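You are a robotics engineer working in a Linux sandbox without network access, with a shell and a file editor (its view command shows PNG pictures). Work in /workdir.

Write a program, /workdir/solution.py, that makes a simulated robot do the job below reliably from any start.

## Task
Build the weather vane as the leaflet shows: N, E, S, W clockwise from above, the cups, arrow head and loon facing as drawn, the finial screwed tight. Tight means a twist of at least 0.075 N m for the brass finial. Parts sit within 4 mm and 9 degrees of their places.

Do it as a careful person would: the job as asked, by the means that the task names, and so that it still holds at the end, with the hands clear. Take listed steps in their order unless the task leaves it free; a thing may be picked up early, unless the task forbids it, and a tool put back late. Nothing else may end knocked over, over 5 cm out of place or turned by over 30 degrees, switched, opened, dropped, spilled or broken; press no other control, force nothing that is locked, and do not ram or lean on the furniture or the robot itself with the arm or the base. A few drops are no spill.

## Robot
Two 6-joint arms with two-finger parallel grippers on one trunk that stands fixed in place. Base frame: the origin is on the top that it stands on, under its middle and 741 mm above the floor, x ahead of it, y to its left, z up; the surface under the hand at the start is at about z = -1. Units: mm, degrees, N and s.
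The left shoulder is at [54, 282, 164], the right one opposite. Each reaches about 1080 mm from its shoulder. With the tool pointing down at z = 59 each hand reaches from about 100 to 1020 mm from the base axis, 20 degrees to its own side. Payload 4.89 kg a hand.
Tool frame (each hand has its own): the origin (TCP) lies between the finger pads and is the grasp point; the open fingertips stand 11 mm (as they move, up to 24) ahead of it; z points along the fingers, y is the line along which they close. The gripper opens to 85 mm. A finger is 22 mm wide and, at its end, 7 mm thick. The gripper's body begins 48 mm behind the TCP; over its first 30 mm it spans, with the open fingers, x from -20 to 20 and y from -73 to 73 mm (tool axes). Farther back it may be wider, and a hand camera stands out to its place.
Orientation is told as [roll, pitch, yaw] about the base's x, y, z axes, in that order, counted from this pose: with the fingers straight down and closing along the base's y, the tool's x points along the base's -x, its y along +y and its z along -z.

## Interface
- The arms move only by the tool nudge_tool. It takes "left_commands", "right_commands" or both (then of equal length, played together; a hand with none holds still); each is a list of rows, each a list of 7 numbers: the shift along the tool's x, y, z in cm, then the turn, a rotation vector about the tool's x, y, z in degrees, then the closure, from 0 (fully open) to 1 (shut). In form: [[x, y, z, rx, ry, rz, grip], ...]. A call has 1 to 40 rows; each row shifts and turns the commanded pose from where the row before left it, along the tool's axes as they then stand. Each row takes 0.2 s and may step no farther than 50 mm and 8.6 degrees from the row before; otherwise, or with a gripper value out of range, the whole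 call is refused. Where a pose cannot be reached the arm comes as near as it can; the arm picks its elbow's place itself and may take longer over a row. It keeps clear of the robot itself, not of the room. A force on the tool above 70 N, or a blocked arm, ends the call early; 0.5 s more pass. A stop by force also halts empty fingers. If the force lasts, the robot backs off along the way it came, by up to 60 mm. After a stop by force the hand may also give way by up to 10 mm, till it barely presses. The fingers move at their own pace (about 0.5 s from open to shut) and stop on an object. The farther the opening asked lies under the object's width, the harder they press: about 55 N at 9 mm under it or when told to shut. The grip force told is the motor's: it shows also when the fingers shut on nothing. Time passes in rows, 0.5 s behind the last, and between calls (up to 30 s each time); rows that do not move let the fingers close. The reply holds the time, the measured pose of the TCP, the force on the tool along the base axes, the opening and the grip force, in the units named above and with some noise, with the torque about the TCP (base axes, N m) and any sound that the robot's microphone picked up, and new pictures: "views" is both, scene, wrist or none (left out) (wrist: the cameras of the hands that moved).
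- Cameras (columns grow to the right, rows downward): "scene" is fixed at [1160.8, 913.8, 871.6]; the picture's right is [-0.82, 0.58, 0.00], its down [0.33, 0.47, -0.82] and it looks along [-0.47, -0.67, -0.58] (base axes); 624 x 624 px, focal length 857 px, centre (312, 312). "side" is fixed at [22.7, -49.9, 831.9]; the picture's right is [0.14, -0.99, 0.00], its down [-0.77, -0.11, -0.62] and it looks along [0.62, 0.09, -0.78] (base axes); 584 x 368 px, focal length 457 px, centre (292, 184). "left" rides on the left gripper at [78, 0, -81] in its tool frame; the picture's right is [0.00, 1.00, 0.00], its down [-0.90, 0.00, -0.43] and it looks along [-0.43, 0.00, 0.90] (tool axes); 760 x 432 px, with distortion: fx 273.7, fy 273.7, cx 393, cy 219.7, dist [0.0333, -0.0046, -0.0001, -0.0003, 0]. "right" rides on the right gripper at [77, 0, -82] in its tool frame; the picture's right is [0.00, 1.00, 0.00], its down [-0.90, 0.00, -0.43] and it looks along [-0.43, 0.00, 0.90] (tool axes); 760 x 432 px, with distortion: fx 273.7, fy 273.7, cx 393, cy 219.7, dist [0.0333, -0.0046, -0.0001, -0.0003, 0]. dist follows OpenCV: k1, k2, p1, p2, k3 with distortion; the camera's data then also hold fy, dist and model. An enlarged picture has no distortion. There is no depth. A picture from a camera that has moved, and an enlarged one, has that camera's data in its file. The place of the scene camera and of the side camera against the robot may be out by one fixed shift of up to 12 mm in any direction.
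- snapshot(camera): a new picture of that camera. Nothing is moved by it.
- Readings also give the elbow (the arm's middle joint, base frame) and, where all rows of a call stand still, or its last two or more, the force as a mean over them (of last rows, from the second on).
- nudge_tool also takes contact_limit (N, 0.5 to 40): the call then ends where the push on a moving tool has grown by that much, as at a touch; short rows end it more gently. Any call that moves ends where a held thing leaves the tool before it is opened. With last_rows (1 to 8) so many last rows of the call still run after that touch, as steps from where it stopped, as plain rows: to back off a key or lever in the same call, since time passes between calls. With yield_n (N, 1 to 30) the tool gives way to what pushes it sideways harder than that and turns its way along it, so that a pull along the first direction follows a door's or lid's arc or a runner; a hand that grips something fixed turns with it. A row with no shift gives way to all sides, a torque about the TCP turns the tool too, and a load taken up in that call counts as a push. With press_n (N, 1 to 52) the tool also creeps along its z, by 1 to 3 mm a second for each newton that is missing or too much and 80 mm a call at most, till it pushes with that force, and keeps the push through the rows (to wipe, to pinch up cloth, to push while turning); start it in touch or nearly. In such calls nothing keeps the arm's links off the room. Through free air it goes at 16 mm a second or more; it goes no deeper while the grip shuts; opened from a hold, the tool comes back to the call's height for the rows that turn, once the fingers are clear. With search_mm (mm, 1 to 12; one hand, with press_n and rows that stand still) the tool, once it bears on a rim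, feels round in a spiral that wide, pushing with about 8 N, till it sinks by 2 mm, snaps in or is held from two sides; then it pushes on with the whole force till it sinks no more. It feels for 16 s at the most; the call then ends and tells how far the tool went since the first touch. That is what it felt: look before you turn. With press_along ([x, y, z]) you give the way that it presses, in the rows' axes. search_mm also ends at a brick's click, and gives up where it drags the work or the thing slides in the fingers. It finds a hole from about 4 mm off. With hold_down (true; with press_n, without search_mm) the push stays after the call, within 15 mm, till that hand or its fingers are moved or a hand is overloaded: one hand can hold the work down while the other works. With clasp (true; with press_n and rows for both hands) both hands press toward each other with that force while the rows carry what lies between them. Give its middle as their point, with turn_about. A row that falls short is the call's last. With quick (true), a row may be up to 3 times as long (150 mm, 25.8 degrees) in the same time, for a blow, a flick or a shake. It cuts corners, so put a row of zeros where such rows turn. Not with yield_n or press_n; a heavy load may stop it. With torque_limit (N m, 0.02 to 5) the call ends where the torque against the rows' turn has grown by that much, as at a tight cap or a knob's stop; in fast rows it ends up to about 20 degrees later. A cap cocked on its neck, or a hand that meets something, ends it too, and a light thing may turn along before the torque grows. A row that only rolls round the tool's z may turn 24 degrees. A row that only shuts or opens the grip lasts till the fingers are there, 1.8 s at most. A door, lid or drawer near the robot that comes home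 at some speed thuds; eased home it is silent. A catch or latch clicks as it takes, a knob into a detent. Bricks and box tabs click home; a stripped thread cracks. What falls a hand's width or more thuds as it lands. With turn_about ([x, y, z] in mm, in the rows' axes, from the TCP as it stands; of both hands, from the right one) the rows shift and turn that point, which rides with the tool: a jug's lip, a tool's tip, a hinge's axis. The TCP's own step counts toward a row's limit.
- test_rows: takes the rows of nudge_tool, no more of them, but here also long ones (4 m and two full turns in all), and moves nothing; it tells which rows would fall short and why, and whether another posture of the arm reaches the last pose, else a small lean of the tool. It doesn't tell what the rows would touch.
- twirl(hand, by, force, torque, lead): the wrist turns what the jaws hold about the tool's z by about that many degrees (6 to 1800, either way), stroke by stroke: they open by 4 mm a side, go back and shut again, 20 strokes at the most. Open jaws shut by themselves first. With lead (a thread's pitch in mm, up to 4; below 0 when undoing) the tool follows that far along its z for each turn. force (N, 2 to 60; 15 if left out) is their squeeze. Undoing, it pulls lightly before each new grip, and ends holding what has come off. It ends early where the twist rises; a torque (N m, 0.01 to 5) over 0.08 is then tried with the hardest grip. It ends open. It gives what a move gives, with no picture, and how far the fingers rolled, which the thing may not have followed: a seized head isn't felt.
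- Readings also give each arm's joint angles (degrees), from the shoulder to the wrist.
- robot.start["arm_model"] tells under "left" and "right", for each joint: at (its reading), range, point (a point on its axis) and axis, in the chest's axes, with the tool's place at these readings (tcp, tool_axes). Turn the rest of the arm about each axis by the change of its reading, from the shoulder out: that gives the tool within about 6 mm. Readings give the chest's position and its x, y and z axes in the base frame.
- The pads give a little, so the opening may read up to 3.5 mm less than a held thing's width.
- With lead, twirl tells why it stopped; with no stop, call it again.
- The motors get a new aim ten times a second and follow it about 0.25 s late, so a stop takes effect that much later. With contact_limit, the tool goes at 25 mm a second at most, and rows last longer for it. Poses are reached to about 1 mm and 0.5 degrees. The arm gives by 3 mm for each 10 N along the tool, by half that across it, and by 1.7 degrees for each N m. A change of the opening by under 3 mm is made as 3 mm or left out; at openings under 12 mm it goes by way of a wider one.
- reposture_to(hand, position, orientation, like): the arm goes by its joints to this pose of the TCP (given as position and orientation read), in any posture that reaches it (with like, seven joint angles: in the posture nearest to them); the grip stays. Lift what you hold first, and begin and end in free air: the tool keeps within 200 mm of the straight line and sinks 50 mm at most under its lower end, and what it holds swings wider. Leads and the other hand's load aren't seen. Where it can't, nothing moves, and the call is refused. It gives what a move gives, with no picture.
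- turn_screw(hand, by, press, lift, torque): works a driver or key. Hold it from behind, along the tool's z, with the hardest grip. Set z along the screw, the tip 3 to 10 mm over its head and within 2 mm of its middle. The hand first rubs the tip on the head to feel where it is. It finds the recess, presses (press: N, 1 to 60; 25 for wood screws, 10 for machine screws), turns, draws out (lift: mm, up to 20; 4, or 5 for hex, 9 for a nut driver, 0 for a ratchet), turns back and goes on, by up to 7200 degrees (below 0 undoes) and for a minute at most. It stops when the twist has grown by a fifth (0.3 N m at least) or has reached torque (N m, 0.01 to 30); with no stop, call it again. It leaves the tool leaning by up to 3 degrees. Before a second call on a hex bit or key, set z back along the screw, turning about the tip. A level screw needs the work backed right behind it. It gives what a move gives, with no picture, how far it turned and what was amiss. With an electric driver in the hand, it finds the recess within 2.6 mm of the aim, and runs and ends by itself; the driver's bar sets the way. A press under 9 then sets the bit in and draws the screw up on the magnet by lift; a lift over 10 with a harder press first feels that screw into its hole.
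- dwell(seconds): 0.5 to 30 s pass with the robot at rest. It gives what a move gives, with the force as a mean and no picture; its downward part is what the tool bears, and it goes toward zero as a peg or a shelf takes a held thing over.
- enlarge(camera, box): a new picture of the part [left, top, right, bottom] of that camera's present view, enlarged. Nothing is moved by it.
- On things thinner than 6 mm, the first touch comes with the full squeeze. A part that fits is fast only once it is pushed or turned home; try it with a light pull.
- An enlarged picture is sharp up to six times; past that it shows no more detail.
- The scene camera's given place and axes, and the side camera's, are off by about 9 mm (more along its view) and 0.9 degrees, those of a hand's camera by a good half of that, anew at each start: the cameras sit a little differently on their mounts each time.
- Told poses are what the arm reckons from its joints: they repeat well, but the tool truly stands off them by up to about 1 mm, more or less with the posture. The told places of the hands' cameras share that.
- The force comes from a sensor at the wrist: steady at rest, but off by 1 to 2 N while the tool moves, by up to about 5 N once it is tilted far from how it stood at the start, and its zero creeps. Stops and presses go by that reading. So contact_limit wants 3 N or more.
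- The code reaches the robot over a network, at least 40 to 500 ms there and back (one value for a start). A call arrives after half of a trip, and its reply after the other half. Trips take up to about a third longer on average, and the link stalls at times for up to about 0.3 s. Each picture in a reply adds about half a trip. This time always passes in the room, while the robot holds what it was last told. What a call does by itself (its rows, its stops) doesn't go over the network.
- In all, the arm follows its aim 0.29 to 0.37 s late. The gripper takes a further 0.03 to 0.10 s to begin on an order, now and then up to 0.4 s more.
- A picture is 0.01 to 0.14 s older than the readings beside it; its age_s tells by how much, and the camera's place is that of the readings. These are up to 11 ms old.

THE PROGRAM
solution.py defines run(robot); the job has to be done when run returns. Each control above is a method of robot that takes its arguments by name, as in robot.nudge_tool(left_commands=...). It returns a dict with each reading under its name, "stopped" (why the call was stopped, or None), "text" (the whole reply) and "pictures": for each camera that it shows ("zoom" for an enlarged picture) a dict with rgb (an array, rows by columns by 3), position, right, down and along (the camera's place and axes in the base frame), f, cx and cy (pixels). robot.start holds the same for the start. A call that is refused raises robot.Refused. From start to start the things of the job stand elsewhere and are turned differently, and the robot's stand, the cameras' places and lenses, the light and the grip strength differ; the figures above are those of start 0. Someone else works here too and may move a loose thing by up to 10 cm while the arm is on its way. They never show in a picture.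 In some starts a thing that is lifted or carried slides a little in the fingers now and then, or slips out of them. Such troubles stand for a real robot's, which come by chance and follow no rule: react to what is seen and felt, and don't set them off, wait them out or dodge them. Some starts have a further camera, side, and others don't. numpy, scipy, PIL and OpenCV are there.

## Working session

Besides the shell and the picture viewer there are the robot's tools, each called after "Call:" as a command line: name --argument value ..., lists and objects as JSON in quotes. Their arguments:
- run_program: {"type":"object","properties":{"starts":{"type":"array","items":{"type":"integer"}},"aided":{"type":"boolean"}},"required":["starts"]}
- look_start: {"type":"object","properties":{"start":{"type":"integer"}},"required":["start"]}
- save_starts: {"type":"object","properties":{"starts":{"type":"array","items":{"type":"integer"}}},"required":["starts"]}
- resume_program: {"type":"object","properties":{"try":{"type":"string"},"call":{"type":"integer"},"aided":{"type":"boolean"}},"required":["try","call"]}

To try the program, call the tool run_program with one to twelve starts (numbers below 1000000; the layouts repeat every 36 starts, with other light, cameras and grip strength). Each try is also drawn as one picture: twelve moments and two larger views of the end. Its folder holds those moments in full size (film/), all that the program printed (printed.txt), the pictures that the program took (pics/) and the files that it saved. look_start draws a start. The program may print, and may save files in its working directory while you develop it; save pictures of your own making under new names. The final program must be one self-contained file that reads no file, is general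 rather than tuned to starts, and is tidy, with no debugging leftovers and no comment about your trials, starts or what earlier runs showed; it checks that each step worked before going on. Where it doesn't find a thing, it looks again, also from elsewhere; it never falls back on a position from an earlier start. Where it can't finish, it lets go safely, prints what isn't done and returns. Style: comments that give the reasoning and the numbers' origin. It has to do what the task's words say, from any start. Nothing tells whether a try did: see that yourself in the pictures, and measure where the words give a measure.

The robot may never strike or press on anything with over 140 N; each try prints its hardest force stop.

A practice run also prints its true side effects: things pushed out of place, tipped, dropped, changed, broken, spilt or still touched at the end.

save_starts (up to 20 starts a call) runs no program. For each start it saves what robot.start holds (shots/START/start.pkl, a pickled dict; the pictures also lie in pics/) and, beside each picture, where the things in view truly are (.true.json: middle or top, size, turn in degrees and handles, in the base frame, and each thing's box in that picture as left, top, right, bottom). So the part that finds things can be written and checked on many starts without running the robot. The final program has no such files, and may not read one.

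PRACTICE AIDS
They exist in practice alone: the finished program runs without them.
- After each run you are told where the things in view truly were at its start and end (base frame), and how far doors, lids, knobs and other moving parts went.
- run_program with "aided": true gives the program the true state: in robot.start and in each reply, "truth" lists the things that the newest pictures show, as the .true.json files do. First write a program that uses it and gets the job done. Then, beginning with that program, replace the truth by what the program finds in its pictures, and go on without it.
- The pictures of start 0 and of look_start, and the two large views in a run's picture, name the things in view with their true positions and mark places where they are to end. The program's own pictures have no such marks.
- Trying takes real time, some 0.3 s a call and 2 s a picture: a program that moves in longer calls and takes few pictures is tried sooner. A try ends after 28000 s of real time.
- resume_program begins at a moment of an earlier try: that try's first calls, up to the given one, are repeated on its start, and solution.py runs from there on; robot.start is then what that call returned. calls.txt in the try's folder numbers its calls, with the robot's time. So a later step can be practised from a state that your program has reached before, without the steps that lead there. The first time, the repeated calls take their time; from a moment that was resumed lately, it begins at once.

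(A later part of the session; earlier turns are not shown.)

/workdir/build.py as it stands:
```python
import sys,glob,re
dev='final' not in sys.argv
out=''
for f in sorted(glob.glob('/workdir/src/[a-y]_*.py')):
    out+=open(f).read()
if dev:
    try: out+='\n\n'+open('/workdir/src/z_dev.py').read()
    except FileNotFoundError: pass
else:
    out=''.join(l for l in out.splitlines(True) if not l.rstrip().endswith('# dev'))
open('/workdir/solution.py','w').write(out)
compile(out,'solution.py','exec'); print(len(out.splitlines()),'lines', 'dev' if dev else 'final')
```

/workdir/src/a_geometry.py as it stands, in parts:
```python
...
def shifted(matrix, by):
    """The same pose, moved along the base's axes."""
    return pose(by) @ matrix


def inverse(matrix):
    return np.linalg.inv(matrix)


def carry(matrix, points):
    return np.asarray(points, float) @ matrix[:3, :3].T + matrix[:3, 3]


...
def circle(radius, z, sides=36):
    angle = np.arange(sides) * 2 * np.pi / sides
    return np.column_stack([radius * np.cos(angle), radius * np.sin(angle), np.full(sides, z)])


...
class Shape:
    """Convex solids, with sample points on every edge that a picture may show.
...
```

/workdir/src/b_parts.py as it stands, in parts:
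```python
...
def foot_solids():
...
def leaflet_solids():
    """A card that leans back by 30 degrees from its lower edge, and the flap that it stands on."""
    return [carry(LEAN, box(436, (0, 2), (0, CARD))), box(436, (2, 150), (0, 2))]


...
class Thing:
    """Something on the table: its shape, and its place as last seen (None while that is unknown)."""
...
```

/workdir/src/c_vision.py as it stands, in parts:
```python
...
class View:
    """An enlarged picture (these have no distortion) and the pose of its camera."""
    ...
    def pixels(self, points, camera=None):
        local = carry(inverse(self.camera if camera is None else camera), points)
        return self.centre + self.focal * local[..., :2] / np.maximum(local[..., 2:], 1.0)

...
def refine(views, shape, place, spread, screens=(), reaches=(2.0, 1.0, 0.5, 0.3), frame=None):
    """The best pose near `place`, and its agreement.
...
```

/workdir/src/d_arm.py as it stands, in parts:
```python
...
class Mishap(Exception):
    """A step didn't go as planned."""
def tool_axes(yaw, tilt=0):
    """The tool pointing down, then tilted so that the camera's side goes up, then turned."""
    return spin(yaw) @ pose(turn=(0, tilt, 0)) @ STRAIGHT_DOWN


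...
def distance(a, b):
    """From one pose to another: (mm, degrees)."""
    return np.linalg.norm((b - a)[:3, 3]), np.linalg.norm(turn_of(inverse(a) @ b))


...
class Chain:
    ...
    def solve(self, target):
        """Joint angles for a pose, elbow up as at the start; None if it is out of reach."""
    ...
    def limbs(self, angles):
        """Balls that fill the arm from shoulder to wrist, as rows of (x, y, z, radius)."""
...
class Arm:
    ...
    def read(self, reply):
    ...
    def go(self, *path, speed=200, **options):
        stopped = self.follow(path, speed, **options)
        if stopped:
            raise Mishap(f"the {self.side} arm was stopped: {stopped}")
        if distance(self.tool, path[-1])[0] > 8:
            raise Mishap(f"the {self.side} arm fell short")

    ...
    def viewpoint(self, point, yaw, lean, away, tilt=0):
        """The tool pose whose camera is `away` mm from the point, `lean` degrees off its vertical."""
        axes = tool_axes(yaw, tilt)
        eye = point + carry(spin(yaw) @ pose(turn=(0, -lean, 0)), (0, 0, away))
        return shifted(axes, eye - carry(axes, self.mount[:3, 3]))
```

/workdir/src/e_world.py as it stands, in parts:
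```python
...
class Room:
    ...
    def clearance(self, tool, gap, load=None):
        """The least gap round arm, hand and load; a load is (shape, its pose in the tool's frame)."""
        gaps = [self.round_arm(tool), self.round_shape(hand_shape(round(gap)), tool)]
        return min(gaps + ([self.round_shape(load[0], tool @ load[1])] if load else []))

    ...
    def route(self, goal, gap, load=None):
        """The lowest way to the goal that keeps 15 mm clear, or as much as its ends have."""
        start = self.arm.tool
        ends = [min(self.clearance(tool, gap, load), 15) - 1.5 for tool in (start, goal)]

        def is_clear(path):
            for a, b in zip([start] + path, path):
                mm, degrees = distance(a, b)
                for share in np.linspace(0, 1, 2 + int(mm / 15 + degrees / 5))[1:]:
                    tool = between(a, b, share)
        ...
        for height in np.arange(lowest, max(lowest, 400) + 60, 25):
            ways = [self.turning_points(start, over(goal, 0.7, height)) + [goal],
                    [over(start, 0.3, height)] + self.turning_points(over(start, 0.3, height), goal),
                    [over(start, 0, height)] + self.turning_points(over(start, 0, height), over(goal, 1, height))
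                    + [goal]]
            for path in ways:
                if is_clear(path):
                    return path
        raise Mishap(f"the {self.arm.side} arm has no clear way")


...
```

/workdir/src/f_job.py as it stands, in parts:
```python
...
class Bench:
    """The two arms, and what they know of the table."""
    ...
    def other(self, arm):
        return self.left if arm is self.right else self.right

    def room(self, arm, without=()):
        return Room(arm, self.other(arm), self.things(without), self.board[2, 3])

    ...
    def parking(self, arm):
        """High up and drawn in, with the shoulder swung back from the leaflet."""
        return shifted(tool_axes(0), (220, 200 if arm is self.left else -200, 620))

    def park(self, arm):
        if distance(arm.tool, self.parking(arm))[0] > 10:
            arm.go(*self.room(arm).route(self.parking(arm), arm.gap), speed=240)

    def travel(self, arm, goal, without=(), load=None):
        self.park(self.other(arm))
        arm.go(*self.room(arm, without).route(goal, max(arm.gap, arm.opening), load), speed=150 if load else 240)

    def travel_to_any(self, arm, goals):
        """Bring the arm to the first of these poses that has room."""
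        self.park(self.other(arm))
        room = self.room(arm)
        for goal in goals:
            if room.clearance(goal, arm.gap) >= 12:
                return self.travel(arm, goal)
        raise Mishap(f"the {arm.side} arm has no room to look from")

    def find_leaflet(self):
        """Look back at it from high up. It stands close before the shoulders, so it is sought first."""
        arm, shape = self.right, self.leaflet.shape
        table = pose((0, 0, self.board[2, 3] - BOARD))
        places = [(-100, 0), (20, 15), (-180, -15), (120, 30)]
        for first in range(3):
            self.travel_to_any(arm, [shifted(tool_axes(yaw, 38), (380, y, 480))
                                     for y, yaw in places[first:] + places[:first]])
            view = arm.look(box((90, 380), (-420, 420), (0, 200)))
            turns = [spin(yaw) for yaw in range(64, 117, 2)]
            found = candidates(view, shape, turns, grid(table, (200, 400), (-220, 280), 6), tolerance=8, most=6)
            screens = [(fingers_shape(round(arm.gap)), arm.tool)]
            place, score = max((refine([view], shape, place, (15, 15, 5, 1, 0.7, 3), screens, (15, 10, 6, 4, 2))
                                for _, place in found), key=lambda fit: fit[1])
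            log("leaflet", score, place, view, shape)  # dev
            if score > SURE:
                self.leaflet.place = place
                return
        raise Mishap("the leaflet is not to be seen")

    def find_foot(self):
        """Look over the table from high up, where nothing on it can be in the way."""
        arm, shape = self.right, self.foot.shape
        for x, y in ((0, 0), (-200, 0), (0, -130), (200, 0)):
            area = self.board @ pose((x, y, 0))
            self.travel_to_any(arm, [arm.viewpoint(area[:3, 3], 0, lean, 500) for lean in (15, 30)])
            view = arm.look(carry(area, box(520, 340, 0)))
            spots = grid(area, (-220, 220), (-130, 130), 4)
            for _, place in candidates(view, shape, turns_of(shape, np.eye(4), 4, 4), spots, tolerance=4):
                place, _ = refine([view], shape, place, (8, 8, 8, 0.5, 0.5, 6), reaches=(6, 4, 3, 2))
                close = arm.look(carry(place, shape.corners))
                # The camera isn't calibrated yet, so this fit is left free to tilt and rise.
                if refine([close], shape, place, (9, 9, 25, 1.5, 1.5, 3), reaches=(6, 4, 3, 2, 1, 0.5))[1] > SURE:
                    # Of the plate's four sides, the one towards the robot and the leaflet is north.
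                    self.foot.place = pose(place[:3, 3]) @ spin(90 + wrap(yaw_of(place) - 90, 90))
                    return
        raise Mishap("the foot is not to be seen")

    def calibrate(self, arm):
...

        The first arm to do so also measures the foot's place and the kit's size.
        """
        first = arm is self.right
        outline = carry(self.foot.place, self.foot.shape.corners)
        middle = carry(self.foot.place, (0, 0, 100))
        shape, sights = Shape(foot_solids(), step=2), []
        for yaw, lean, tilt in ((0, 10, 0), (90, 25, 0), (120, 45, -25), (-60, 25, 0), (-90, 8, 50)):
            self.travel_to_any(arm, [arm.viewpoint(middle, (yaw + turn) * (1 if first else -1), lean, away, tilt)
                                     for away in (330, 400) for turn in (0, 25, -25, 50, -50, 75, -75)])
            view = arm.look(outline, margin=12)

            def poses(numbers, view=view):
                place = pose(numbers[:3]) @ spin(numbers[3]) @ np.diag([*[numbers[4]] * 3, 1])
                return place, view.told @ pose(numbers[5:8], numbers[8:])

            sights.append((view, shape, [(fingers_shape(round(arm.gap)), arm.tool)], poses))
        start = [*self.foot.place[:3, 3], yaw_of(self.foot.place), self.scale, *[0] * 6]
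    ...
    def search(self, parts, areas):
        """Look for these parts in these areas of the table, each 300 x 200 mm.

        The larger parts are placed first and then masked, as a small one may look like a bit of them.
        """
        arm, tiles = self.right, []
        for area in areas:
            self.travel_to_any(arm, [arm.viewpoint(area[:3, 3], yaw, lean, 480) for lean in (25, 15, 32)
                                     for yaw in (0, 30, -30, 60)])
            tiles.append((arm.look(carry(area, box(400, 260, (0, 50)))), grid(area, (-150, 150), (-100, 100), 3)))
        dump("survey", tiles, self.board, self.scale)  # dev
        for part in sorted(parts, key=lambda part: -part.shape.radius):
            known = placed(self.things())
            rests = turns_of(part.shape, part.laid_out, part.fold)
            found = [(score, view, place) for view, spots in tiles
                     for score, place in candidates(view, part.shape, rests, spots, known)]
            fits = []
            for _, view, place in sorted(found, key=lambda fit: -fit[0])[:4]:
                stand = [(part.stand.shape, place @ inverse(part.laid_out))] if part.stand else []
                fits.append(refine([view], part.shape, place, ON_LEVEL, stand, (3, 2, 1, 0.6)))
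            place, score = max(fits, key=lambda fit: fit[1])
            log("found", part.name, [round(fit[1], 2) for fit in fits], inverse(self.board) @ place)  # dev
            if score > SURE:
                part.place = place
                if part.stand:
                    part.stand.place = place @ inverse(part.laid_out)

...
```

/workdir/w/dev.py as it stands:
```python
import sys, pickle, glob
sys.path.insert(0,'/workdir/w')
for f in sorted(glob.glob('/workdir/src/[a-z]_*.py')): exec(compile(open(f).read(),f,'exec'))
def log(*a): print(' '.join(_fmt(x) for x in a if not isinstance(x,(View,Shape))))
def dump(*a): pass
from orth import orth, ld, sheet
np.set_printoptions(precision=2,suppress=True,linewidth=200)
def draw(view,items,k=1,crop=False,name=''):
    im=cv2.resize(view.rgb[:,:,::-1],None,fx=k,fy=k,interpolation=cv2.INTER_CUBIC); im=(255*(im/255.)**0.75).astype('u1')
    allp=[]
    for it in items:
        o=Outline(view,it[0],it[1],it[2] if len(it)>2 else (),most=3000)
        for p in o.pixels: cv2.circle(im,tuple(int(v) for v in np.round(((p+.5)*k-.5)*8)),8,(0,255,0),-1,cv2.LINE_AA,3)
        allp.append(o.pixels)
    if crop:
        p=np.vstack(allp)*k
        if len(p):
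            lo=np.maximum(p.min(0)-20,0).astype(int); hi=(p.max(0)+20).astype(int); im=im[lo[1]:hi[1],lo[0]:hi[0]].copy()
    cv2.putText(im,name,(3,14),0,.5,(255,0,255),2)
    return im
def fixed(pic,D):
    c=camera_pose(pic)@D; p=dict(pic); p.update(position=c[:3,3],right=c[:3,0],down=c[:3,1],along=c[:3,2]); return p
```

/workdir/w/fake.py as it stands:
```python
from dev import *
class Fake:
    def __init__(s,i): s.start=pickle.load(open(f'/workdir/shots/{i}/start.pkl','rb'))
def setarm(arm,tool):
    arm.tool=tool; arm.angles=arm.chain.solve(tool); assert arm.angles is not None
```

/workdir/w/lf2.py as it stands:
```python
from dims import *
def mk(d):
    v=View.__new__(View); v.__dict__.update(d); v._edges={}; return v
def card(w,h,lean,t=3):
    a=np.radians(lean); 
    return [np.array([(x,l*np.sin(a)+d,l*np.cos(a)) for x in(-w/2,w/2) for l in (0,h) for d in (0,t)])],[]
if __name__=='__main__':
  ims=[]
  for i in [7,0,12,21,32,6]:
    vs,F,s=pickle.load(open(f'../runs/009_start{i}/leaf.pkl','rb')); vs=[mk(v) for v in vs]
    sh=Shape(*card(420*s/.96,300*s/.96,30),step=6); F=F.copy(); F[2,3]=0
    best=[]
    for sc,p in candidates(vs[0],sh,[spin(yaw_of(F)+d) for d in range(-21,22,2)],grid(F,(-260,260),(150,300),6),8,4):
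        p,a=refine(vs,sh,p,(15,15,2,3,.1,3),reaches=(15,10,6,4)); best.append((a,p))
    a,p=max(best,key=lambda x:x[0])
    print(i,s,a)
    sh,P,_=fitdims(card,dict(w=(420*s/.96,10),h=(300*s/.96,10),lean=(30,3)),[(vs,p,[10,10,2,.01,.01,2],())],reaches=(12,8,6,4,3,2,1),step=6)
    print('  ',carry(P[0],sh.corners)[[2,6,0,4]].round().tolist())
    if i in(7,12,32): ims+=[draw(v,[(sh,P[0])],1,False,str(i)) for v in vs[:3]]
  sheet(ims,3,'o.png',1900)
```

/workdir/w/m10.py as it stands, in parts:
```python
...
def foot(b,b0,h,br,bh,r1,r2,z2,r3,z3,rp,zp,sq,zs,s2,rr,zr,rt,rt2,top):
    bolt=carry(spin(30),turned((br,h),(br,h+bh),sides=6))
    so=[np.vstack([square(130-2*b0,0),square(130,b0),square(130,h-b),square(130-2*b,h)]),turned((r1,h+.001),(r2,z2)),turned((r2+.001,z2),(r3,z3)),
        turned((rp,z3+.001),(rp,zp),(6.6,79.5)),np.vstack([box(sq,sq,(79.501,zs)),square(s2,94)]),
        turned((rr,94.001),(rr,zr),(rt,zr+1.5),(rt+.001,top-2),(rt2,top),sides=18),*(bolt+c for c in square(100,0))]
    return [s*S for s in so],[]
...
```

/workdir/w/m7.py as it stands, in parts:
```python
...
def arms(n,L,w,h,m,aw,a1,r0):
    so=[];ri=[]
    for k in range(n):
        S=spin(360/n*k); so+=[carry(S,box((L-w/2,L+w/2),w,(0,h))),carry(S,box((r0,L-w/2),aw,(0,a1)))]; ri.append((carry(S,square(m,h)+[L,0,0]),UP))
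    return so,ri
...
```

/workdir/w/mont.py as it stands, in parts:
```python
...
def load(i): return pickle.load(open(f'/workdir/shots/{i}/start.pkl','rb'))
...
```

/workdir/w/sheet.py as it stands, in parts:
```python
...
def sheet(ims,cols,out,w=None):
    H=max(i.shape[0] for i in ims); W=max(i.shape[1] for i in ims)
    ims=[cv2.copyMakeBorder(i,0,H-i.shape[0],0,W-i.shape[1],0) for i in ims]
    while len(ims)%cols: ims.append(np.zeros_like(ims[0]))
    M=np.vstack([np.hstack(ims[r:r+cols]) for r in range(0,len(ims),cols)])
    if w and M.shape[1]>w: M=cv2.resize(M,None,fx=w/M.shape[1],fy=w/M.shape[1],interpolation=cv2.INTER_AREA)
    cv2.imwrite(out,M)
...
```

```bash
cd /workdir && cat runs/011_start7/log.txt runs/011_start17/log.txt; cd w; cat >> fake.py <<'EOF'
Lf=pickle.load(open('/workdir/w/leaf36.pkl','rb'))
def bench(i):
    b=Bench(Fake(i)); F,s,P,_=Lf[i]; b.scale=s; b.board=F
    b.foot=Thing('foot',Shape(foot_solids(),scale=s,step=2),F); b.leaflet=Thing('leaflet',Shape(leaflet_solids(),scale=s,step=6),P)
    for a in b.arms: setarm(a,b.parking(a))
    return b
def terms(room,tool):
    a=room.arm.chain.solve(tool)
    if a is None: return None
    L=room.arm.chain.limbs(a); c,r=L[:,:3],L[:,3]
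    return round((room.tree.query(c)[0]-r).min()), round(((cdist(c,room.other[:,:3])-room.other[:,3]).min(1)-r).min())
EOF
cat > t6.py <<'EOF'
from fake import *
for i in (7,17,32,2):
    b=bench(i)
    for x in (300,0,-300):
      for y in (-120,80):
        pt=carry(b.board,(x,y,0))
        print(i,x,y,*[(a.side[0],[terms(b.room(a),a.viewpoint(pt,yaw,25,480)) for yaw in (0,45,-45,90,-90)]) for a in b.arms if x*(1 if a is b.left else -1)>=0])
EOF
python3 t6.py
```

```text
leaflet 0.96 (287.3 115.4 1.7 |-0.3 0.3 98.6) #1
cal [0.94, 0.94, 0.9, 0.9, 0.94] [475.36 138.95 6.31 100.75 0.96 2.28 -4.14 -3.64 0.29 0.17 0.06]
leaflet 0.95 (281.4 120.2 4.1 |-0.1 0.1 98.5) #2
cal [0.94, 0.91, 0.85, 0.93, 0.92] [475.82 138.86 6.39 100.91 0.96 -7.10 0.12 -3.61 0.19 -0.17 0.15]
leaflet 0.99 (288.2 -9.5 -4.1 |0.2 -0.2 85.4) #1
cal [0.94, 0.95, 0.92, 0.91, 0.98] [503.74 -14.58 5.11 83.58 0.98 -1.40 1.00 -9.18 -0.30 -0.30 0.22]
leaflet 0.99 (292.7 -12.6 -7.8 |-0.1 0.1 85.2) #2
cal [0.92, 0.88, 0.87, 0.92, 0.91] [503.90 -14.53 4.52 83.55 0.98 2.65 5.52 3.91 0.14 -0.46 0.45]
7 300 -120 ('l', [(-40, 339), (-12, 373), (-59, 327), (-16, 360), (-53, 362)])
7 300 80 ('l', [(-50, 253), (-7, 363), (-23, 238), (18, 348), (-42, 281)])
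7 0 -120 ('r', [(154, 86), (168, 152), None, (137, 232), None]) ('l', [(34, 283), (34, 238), (10, 357), (11, 268), (-16, 349)])
7 0 80 ('r', [(236, -20), (246, 63), (204, -36), (218, 142), (138, 10)]) ('l', [(62, 190), (66, 120), (42, 283), (64, 139), (30, 326)])
7 -300 -120 ('r', [(175, 286), (159, 352), (164, 250), (143, 338), (122, 279)])
7 -300 80 ('r', [(192, 250), (158, 330), (215, 185), (148, 374), (199, 196)])
17 300 -120 ('l', [(80, 365), (83, 340), (59, 354), (56, 315), (46, 359)])
17 300 80 ('l', [(86, 347), (121, 289), (55, 384), (116, 283), (53, 355)])
17 0 -120 ('r', [(71, 205), (55, 281), (52, 177), (27, 323), (0, 231)]) ('l', [(108, 172), (72, 155), (99, 245), None, (67, 310)])
17 0 80 ('r', [(135, 92), (115, 186), (121, 45), (84, 251), (86, 78)]) ('l', [(180, 82), (160, 40), (163, 172), (120, 73), (132, 240)])
17 -300 -120 ('r', [(29, 381), (9, 354), (47, 347), (8, 358), (32, 340)])
17 -300 80 ('r', [(30, 353), (1, 373), (78, 285), (1, 349), (82, 275)])
32 300 -120 ('l', [(44, 366), (57, 354), (15, 354), (37, 327), (-6, 366)])
32 300 80 ('l', [(41, 370), (70, 317), (3, 355), (72, 308), (6, 342)])
32 0 -120 ('r', [(240, 177), (234, 252), (202, 157), (212, 312), (113, 219)]) ('l', [(82, 200), (81, 175), (77, 275), (32, 231), (50, 321)])
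32 0 80 ('r', [(245, 59), (265, 151), (265, 23), (248, 221), (232, 58)]) ('l', [(88, 114), (90, 63), (81, 207), (88, 94), (76, 268)])
32 -300 -120 ('r', [(202, 369), (193, 360), (218, 321), (192, 355), (218, 328)])
32 -300 80 ('r', [(208, 328), (191, 384), (238, 252), (191, 369), (238, 249)])
2 300 -120 ('l', [(130, 277), (119, 240), (107, 354), (74, 280), (75, 339)])
2 300 80 ('l', [(158, 253), (172, 186), (119, 333), (157, 198), (104, 375)])
2 0 -120 ('r', [(84, 272), (57, 346), (100, 221), (48, 356), (77, 244)]) ('l', [(136, 64), (64, 73), (139, 132), None, (106, 209)])
2 0 80 ('r', [(134, 174), (88, 267), (152, 98), (63, 315), (131, 111)]) ('l', [(190, -25), (184, -46), (185, 58), (138, -8), (179, 133)])
2 -300 -120 ('r', [(48, 333), (65, 310), (36, 389), (57, 345), (42, 374)])
2 -300 80 ('r', [None, (54, 225), (37, 358), (55, 259), (53, 335)])
```

```bash
cd /workdir && python3 - <<'EOF'
p='/workdir/src/e_world.py'; s=open(p).read()
s=s.replace('''        """The lowest way to the goal that keeps 15 mm clear, or as much as its ends have."""''','''        """The lowest way to the goal that keeps 15 mm clear, or as much as its ends have; or None."""''')
s=s.replace('''        raise Mishap(f"the {self.arm.side} arm has no clear way")
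''','''        return None
''')
open(p,'w').write(s)
p='/workdir/src/f_job.py'; s=open(p).read()
a=s.index("    def park(self, arm):"); b=s.index("    def find_leaflet")
s=s[:a]+'''    def park(self, arm):
        if distance(arm.tool, self.parking(arm))[0] > 10:
            self.drive(arm, self.room(arm).route(self.parking(arm), arm.gap), 240)

    def drive(self, arm, path, speed):
        if path is None:
            raise Mishap(f"the {arm.side} arm has no clear way")
        arm.go(*path, speed=speed)

    def travel(self, arm, goal, without=(), load=None):
        self.park(self.other(arm))
        self.drive(arm, self.room(arm, without).route(goal, arm.gap, load), 150 if load else 240)

    def travel_to_any(self, arms, goals):
        """Bring the first arm that can to the first of its goals(arm) with room, and tell which arm."""
        for arm in arms:
            self.park(self.other(arm))
            room = self.room(arm)
            for goal in goals(arm):
                path = room.clearance(goal, arm.gap) >= 12 and room.route(goal, arm.gap)
                if path:
                    arm.go(*path, speed=240)
                    return arm
        raise Mishap("there is no room to look from")

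    def nearest_first(self, point):
        return self.arms if carry(inverse(self.board), point)[0] < 60 else self.arms[::-1]

    def face(self, point, away, leans, yaws=(0, 40, -40, 80, -80, 120, -120)):
        """Point a hand's camera at a point, and tell which arm's. The camera leans by 25 degrees itself."""
        return self.travel_to_any(self.nearest_first(point), lambda arm: (
            arm.viewpoint(point, yaw, lean, away, 25 - lean) for lean in leans for yaw in yaws))

'''+s[b:]
s=s.replace('''            self.travel_to_any(arm, [shifted(tool_axes(yaw, 38), (380, y, 480))
                                     for y, yaw in places[first:] + places[:first]])''','''            self.travel_to_any([arm], lambda _: [shifted(tool_axes(yaw, 38), (380, y, 480))
                                                 for y, yaw in places[first:] + places[:first]])''')
s=s.replace('''            place, score = max((refine([view], shape, place, (15, 15, 5, 1, 0.7, 3), screens, (15, 10, 6, 4, 2))
''','''            spread = (15, 15, 0.2, 0.1, 0.1, 3) if self.foot.place is not None else (15, 15, 5, 1, 0.7, 3)
            place, score = max((refine([view], shape, place, spread, screens, (15, 10, 6, 4, 2))
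''')
s=s.replace('''self.travel_to_any(arm, [arm.viewpoint(area[:3, 3], 0, lean, 500) for lean in (15, 30)])''','''self.travel_to_any([arm], lambda _: [arm.viewpoint(area[:3, 3], yaw, 15, 500) for yaw in (0, 40, 80)])''')
s=s.replace('''            self.travel_to_any(arm, [arm.viewpoint(middle, (yaw + turn) * (1 if first else -1), lean, away, tilt)
                                     for away in (330, 400) for turn in (0, 25, -25, 50, -50, 75, -75)])''','''            self.travel_to_any([arm], lambda _: [
                arm.viewpoint(middle, (yaw + turn) * (1 if first else -1), lean, away, tilt)
                for away in (330, 400) for turn in (0, 25, -25, 50, -50, 75, -75)])''')
s=s.replace('''        arm, tiles = self.right, []
        for area in areas:
            self.travel_to_any(arm, [arm.viewpoint(area[:3, 3], yaw, lean, 480) for lean in (25, 15, 32)
                                     for yaw in (0, 30, -30, 60)])
''','''        tiles = []
        for area in areas:
            arm = self.face(area[:3, 3], 480, (25, 35, 45))
''')
open(p,'w').write(s)
EOF
python3 build.py
```

```text
1187 lines dev
```

Call:
run_program --starts '[7,17]'

```text
start 7: the program crashed; ended at 214 s after 83 calls; force stops 3, the hardest at 84 N; side effects: none; picture: runs/012_start7/film.png
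truly, at the start (base frame, mm): weather vane foot middle [476.0, 139.0, 119.0], turned 101.0 degrees; copper rain skirt middle [671.0, -109.0, 16.0], turned 101.0 degrees; large copper ball middle [654.0, -23.0, 25.0], turned 101.0 degrees; compass cross middle [474.0, -58.0, 13.0], turned 146.0 degrees; mast sleeve middle [596.0, -104.0, 31.0], turned 101.0 degrees; cup rotor middle [398.0, 330.0, 17.0], turned 101.0 degrees; small copper ball middle [505.0, 341.0, 19.0], turned 101.0 degrees; brass thrust ring middle [489.0, 426.0, 18.0], turned 101.0 degrees; vane bar middle [627.0, 168.0, 17.0], turned 101.0 degrees; north letter middle [546.0, -226.0, 34.0], turned 101.0 degrees; east letter middle [698.0, -197.0, 34.0], turned 101.0 degrees; south letter middle [622.0, -212.0, 34.0], turned 101.0 degrees; west letter middle [470.0, -241.0, 34.0], turned 101.0 degrees; wind cup middle [331.0, 494.0, 34.0], turned 101.0 degrees; wind cup middle [402.0, 508.0, 34.0], turned 101.0 degrees; wind cup middle [473.0, 522.0, 34.0], turned 101.0 degrees
truly, at the end (base frame, mm): weather vane foot middle [476.0, 139.0, 119.0], turned 101.0 degrees; copper rain skirt middle [671.0, -109.0, 16.0], turned 101.0 degrees; large copper ball middle [654.0, -23.0, 25.0], turned 101.0 degrees; compass cross middle [474.0, -58.0, 13.0], turned 146.0 degrees; mast sleeve middle [596.0, -104.0, 31.0], turned 101.0 degrees; cup rotor middle [398.0, 330.0, 17.0], turned 101.0 degrees; small copper ball middle [505.0, 341.0, 19.0], turned 101.0 degrees; brass thrust ring middle [489.0, 426.0, 18.0], turned 101.0 degrees; vane bar middle [627.0, 168.0, 17.0], turned 101.0 degrees; north letter middle [546.0, -226.0, 34.0], turned 101.0 degrees; east letter middle [698.0, -197.0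, 34.0], turned 101.0 degrees; south letter middle [622.0, -212.0, 34.0], turned 101.0 degrees; west letter middle [470.0, -241.0, 34.0], turned 101.0 degrees; wind cup middle [331.0, 494.0, 34.0], turned 101.0 degrees; wind cup middle [402.0, 508.0, 34.0], turned 101.0 degrees; wind cup middle [473.0, 522.0, 34.0], turned 101.0 degrees
Traceback (most recent call last):
  File "solution.py", line 1155, in run
    Bench(robot).run()
    ~~~~~~~~~~~~~~~~^^
  File "solution.py", line 1150, in run
    self.slide_leaflet(home)
    ~~~~~~~~~~~~~~~~~~^^^^^^
  File "solution.py", line 1094, in slide_leaflet
    raise Mishap("the leaflet can't be slid")
<run_path>.Mishap: the leaflet can't be slid

start 17: the program ran to its end; ended at 195 s after 74 calls; force stops 0; side effects: none; picture: runs/012_start17/film.png
truly, at the start (base frame, mm): weather vane foot middle [504.0, -15.0, 118.0], turned 84.0 degrees; copper rain skirt middle [618.0, -315.0, 14.0], turned 84.0 degrees; large copper ball middle [628.0, -227.0, 23.0], turned 84.0 degrees; compass cross middle [443.0, -206.0, 11.0], turned 129.0 degrees; mast sleeve middle [547.0, -287.0, 29.0], turned 84.0 degrees; cup rotor middle [486.0, 194.0, 15.0], turned 84.0 degrees; small copper ball middle [594.0, 172.0, 17.0], turned 84.0 degrees; brass thrust ring middle [604.0, 260.0, 16.0], turned 84.0 degrees; vane bar middle [660.0, -33.0, 15.0], turned 84.0 degrees; north letter middle [461.0, -391.0, 31.0], turned 84.0 degrees; east letter middle [617.0, -409.0, 31.0], turned 84.0 degrees; south letter middle [539.0, -400.0, 31.0], turned 84.0 degrees; west letter middle [383.0, -382.0, 31.0], turned 84.0 degrees; wind cup middle [471.0, 374.0, 32.0], turned 84.0 degrees; wind cup middle [544.0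, 366.0, 32.0], turned 84.0 degrees; wind cup middle [617.0, 358.0, 32.0], turned 84.0 degrees
truly, at the end (base frame, mm): weather vane foot middle [504.0, -15.0, 118.0], turned 84.0 degrees; copper rain skirt middle [618.0, -315.0, 14.0], turned 84.0 degrees; large copper ball middle [628.0, -227.0, 23.0], turned 84.0 degrees; compass cross middle [443.0, -206.0, 11.0], turned 129.0 degrees; mast sleeve middle [547.0, -287.0, 29.0], turned 84.0 degrees; cup rotor middle [486.0, 194.0, 15.0], turned 84.0 degrees; small copper ball middle [594.0, 172.0, 17.0], turned 84.0 degrees; brass thrust ring middle [604.0, 260.0, 16.0], turned 84.0 degrees; vane bar middle [660.0, -33.0, 15.0], turned 84.0 degrees; north letter middle [461.0, -391.0, 31.0], turned 84.0 degrees; east letter middle [617.0, -409.0, 31.0], turned 84.0 degrees; south letter middle [539.0, -400.0, 31.0], turned 84.0 degrees; west letter middle [383.0, -382.0, 31.0], turned 84.0 degrees; wind cup middle [471.0, 374.0, 32.0], turned 84.0 degrees; wind cup middle [544.0, 366.0, 32.0], turned 84.0 degrees; wind cup middle [617.0, 358.0, 32.0], turned 84.0 degrees
```

```bash
cd /workdir && cat runs/012_start7/log.txt; grep -v found runs/012_start17/log.txt
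```

```text
leaflet 0.96 (287.5 115.7 1.4 |-0.3 0.3 98.6) #1
cal [0.94, 0.93, 0.91, 0.9, 0.94] [475.43 138.83 7.42 100.81 0.96 2.02 -3.53 -3.95 0.32 0.20 0.00]
leaflet 0.96 (279.9 120.1 2.5 |-0.0 -0.1 98.2) #2
cal [0.93, 0.91, 0.86, 0.94, 0.92] [475.95 138.59 7.14 100.96 0.96 -7.28 0.66 -3.11 0.24 -0.15 0.12]
found bar [0.94 0.65 0.66 0.58] (0.0 -154.6 0.0 |-0.0 0.0 -0.0)
found cross [0.93 0.51 0.38 0.35] (-193.5 38.1 0.0 |0.0 -0.0 -45.0)
found rotor [0.91 0.40 0.38 0.34] (202.5 53.0 -0.0 |0.0 -0.0 -89.6)
found loon [0.90 0.52 0.55 0.51] (318.6 -153.9 13.7 |-0.0 -0.0 0.0)
found arrow [0.90 0.63 0.58 0.51] (193.4 -153.9 13.7 |-0.0 -0.0 -0.1)
found W [0.71 0.65 0.60 0.58] (-371.9 76.8 13.7 |-0.0 -0.0 -0.1)
found skirt [0.95 0.82 0.50 0.47] (-279.9 -145.5 -0.0 |0.0 0.0 -100.9)
found N [0.78 0.64 0.60 0.57] (-372.0 -0.4 13.7 |0.0 0.0 -2.6)
found E [0.65 0.56 0.70 0.66] (375.8 11.0 13.7 |-0.0 -0.0 -14.4)
found S [0.62 0.66 0.76 0.69] (-371.5 -77.8 13.7 |0.0 -0.0 -0.6)
found cup [0.87 0.84 0.71 0.81] (375.8 -66.9 13.7 |0.0 0.0 -1.1)
found cup [0.84 0.71 0.81 0.65] (375.4 77.6 13.7 |-0.0 -0.0 0.1)
found cup [0.71 0.81 0.65 0.72] (190.8 -54.5 13.7 |0.0 0.0 142.3)
found sleeve [0.98 0.74 0.68 0.65] (-260.6 -73.2 -0.0 |0.0 -0.0 -100.9)
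found large ball [0.95 0.45 0.55 0.54] (-192.9 -145.8 -0.0 |0.0 -0.0 -106.9)
found finial [0.95 0.91 0.71 0.51] (-135.0 -82.1 0.0 |-0.0 -0.0 -101.1)
found small ball [0.68 0.67 0.97 0.58] (193.1 -67.8 -0.0 |0.0 -0.0 -104.2)
found ring [0.96 0.80 0.63 0.72] (279.7 -67.3 7.7 |0.0 -0.0 -100.9)
room right 36.01 46.39
room left -47.38 122.92
card 2.60 [-0.6, -2.5, 1.2]
card 2.60 [-0.6, -1.0, -1.5]
leaflet 0.99 (298.1 -19.2 2.7 |-0.1 -0.1 97.8) #3
card 2.60 [1.4, -0.2, 1.4]
card 3.30 [1.1, -4.4, 3.9]
leaflet 0.98 (298.9 -21.2 2.7 |-0.1 -0.1 96.0) #4
card 2.60 [-0.9, -1.0, 2.0]
card 3.30 [0.1, -3.9, 3.9]
leaflet 0.98 (294.0 16.8 2.7 |-0.1 -0.1 95.3) #5
card 2.60 [0.9, 1.2, 1.0]
card 2.60 [1.0, -3.8, 4.4]
leaflet 0.98 (294.4 15.4 2.7 |-0.1 -0.1 94.2) #6
leaflet 0.99 (288.2 -9.5 -4.1 |0.2 -0.2 85.4) #1
cal [0.94, 0.95, 0.93, 0.91, 0.98] [503.83 -14.53 4.17 83.59 0.98 -1.66 0.72 -9.05 -0.31 -0.28 0.15]
leaflet 0.85 (296.5 -19.6 -0.9 |0.0 0.0 85.3) #2
cal [0.92, 0.87, 0.86, 0.92, 0.91] [503.79 -14.56 3.75 83.58 0.98 2.56 5.13 3.94 0.12 -0.46 0.41]
room right -10.23 101.53
card 2.90 [-2.9, 0.6, 0.6]
card 2.90 [-2.0, -0.5, 0.1]
leaflet 0.82 (304.6 58.7 -0.9 |0.0 0.0 85.2) #3
room left -28.51 70.64
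card 2.90 [-1.4, 0.7, 0.1]
card 2.90 [-1.2, 0.0, -0.9]
leaflet 0.86 (293.8 -88.8 -0.9 |0.0 -0.0 85.4) #4
card 2.90 [-0.5, 0.0, -5.3]
card 2.90 [-0.6, -0.2, 0.0]
leaflet 0.84 (298.1 -19.5 -0.9 |0.0 0.0 85.4) #5
```

View /workdir/runs/012_start7/film.png

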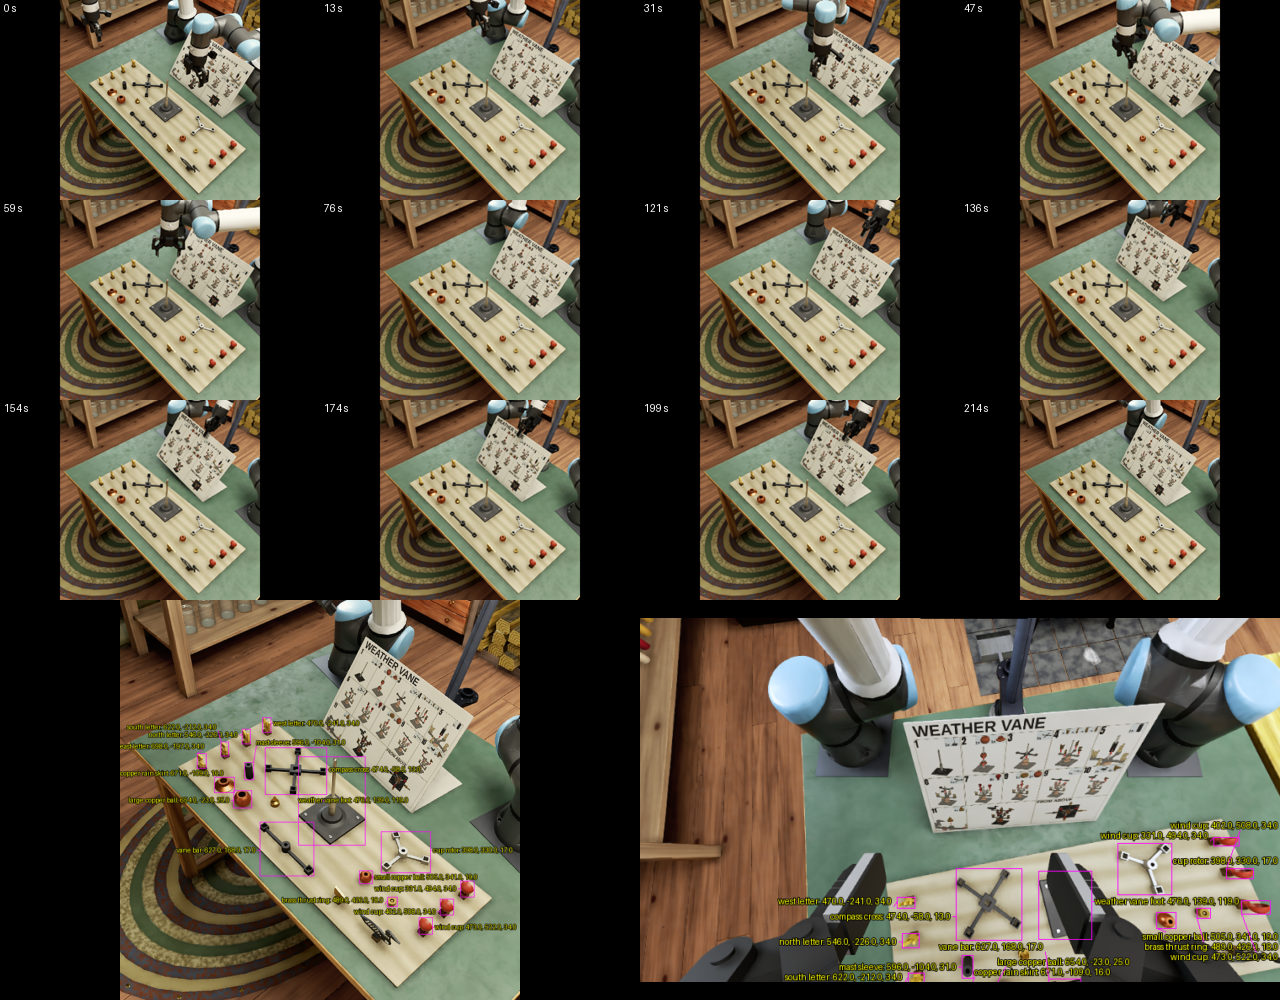

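```bash
cd /workdir && sed -n 44,83p runs/012_start7/calls.txt | cut -c1-250 | tr '\n' ';'; ls runs/012_start7 runs/012_start7/film; cd w; python3 -c "
from dev import *
import glob
f=sorted(glob.glob('../runs/012_start7/film/*'))
sheet([cv2.imread(x) for x in f[8:11]],3,'o.png',1800)"
```

```text
44 121.4 s nudge_tool;45 123.0 s nudge_tool;46 126.4 s nudge_tool;47 128.0 s nudge_tool;48 131.6 s nudge_tool;49 132.9 s nudge_tool;50 134.5 s nudge_tool;51 135.9 s nudge_tool;52 140.3 s nudge_tool;53 140.6 s enlarge;54 145.4 s nudge_tool;55 146.9 s nudge_tool;56 150.2 s nudge_tool;57 151.8 s nudge_tool;58 154.3 s nudge_tool;59 155.7 s nudge_tool;60 157.2 s nudge_tool;61 158.6 s nudge_tool;62 163.9 s nudge_tool;63 164.3 s enlarge;64 169.1 s nudge_tool;65 170.7 s nudge_tool;66 174.1 s nudge_tool;67 175.6 s nudge_tool;68 178.2 s nudge_tool;69 180.1 s nudge_tool;70 181.6 s nudge_tool;71 183.0 s nudge_tool;72 188.8 s nudge_tool;73 189.3 s enlarge;74 194.2 s nudge_tool;75 195.5 s nudge_tool;76 199.0 s nudge_tool;77 200.4 s nudge_tool;78 202.4 s nudge_tool;79 204.2 s nudge_tool;80 205.8 s nudge_tool;81 207.3 s nudge_tool;82 213.1 s nudge_tool;83 213.4 s enlarge;runs/012_start7:
calls.txt
film
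film.png
log.txt
pics
printed.txt
solution.py
survey.pkl
v001.jpg
v001.pkl
v002.jpg
v002.pkl
v003.jpg
v003.pkl
v004.jpg
v004.pkl
v005.jpg
v005.pkl
v006.jpg
v006.pkl

runs/012_start7/film:
00_0s.png
01_13s.png
02_31s.png
03_47s.png
04_59s.png
05_76s.png
06_121s.png
07_136s.png
08_154s.png
09_174s.png
10_199s.png
11_214s.png
```

View /workdir/w/o.png

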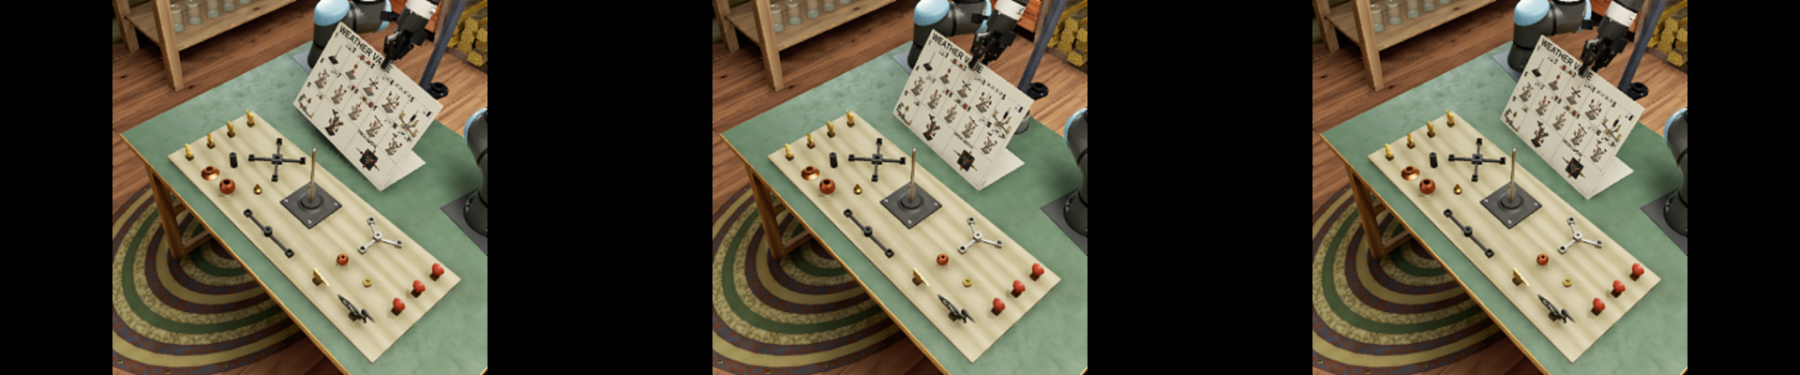

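```bash
cd /workdir/w; cat > t7.py <<'EOF'
from fake import *
from lf2 import mk
print([np.round(Fake(i).start['pictures']['side']['position']).tolist() if 'side' in Fake(i).start['pictures'] else None for i in range(36)])
ims=[]
for r,n in (('012_start7',2),('012_start7',4),('012_start17',2),('012_start17',3)):
    v=mk(pickle.load(open(f'../runs/{r}/v{n:03d}.pkl','rb'))[0]); im=v.rgb[:,:,::-1].copy()
    for x,c in ((-60,(0,0,255)),(-120,(0,255,0)),(-180,(255,0,0))):
        for z in range(-700,400,100):
            cv2.circle(im,tuple(int(a) for a in v.pixels(np.array([x,-50,z]))),2,c,-1)
    ims.append(im)
sheet(ims,2,'o.png',1500)
EOF
python3 t7.py
```

```text
[[23.0, -50.0, 832.0], [1005.0, -390.0, 774.0], [130.0, 142.0, 914.0], [1391.0, -742.0, 1330.0], [897.0, 567.0, 867.0], [1010.0, -535.0, 600.0], [1155.0, -261.0, 769.0], [1054.0, -437.0, 702.0], [1423.0, -1065.0, 1071.0], [950.0, -708.0, 1134.0], [845.0, -819.0, 1014.0], [1278.0, 757.0, 920.0], [902.0, 1423.0, 1144.0], [-68.0, -79.0, 769.0], [978.0, -293.0, 837.0], [1077.0, -319.0, 743.0], [1421.0, -606.0, 1340.0], [1301.0, 1149.0, 1083.0], [1036.0, -601.0, 1117.0], [882.0, 1269.0, 1294.0], [1120.0, 402.0, 776.0], [109.0, 213.0, 875.0], [975.0, 516.0, 758.0], [1200.0, 862.0, 927.0], [1024.0, 511.0, 848.0], [1033.0, -197.0, 883.0], [923.0, -647.0, 748.0], [69.0, 24.0, 874.0], [1269.0, -507.0, 1022.0], [1179.0, -947.0, 1294.0], [956.0, -1351.0, 1006.0], [910.0, -559.0, 743.0], [1373.0, 1066.0, 1144.0], [1138.0, 470.0, 684.0], [946.0, -572.0, 701.0], [1098.0, -530.0, 600.0]]
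```

View /workdir/w/o.png

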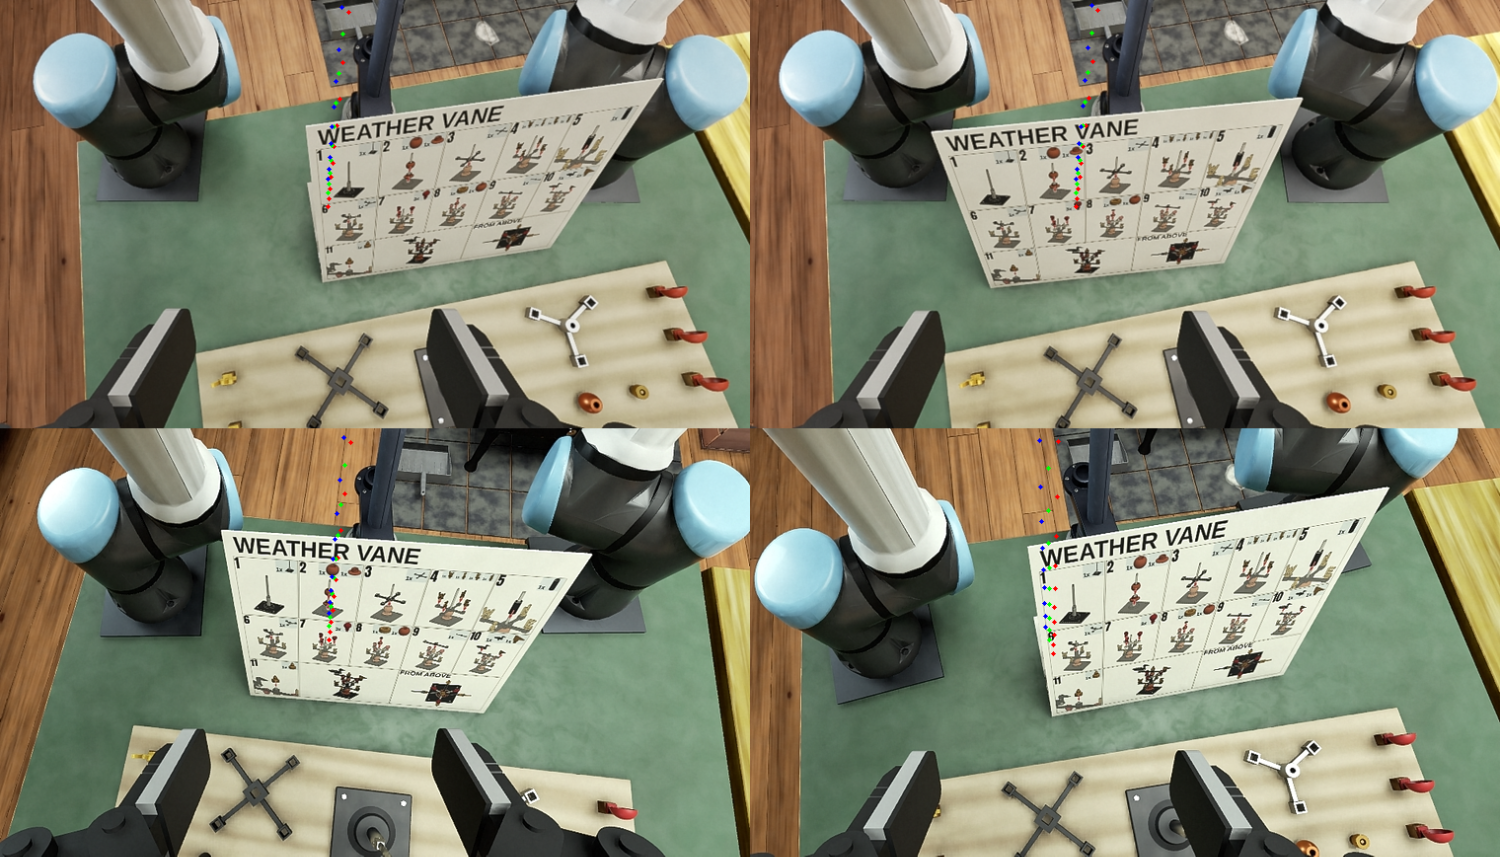

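```bash
cd /workdir/w; cat > t7.py <<'EOF'
from fake import *
ims=[]
for i,c in ((30,'side'),(12,'side'),(8,'side')):
    v=View(Fake(i).start['pictures'][c]); im=cv2.resize(v.rgb[:,:,::-1],None,fx=2,fy=2)
    for x,c in ((0,(0,0,255)),(-100,(0,255,0)),(-200,(255,0,0))):
        for z in range(0,900,100):
            cv2.circle(im,tuple(int(2*a) for a in v.pixels(np.array([x,0,z]))),3,c,-1)
    ims.append(im)
sheet(ims,3,'o.png',1900)
EOF
python3 t7.py
```

```text
(no output)
```

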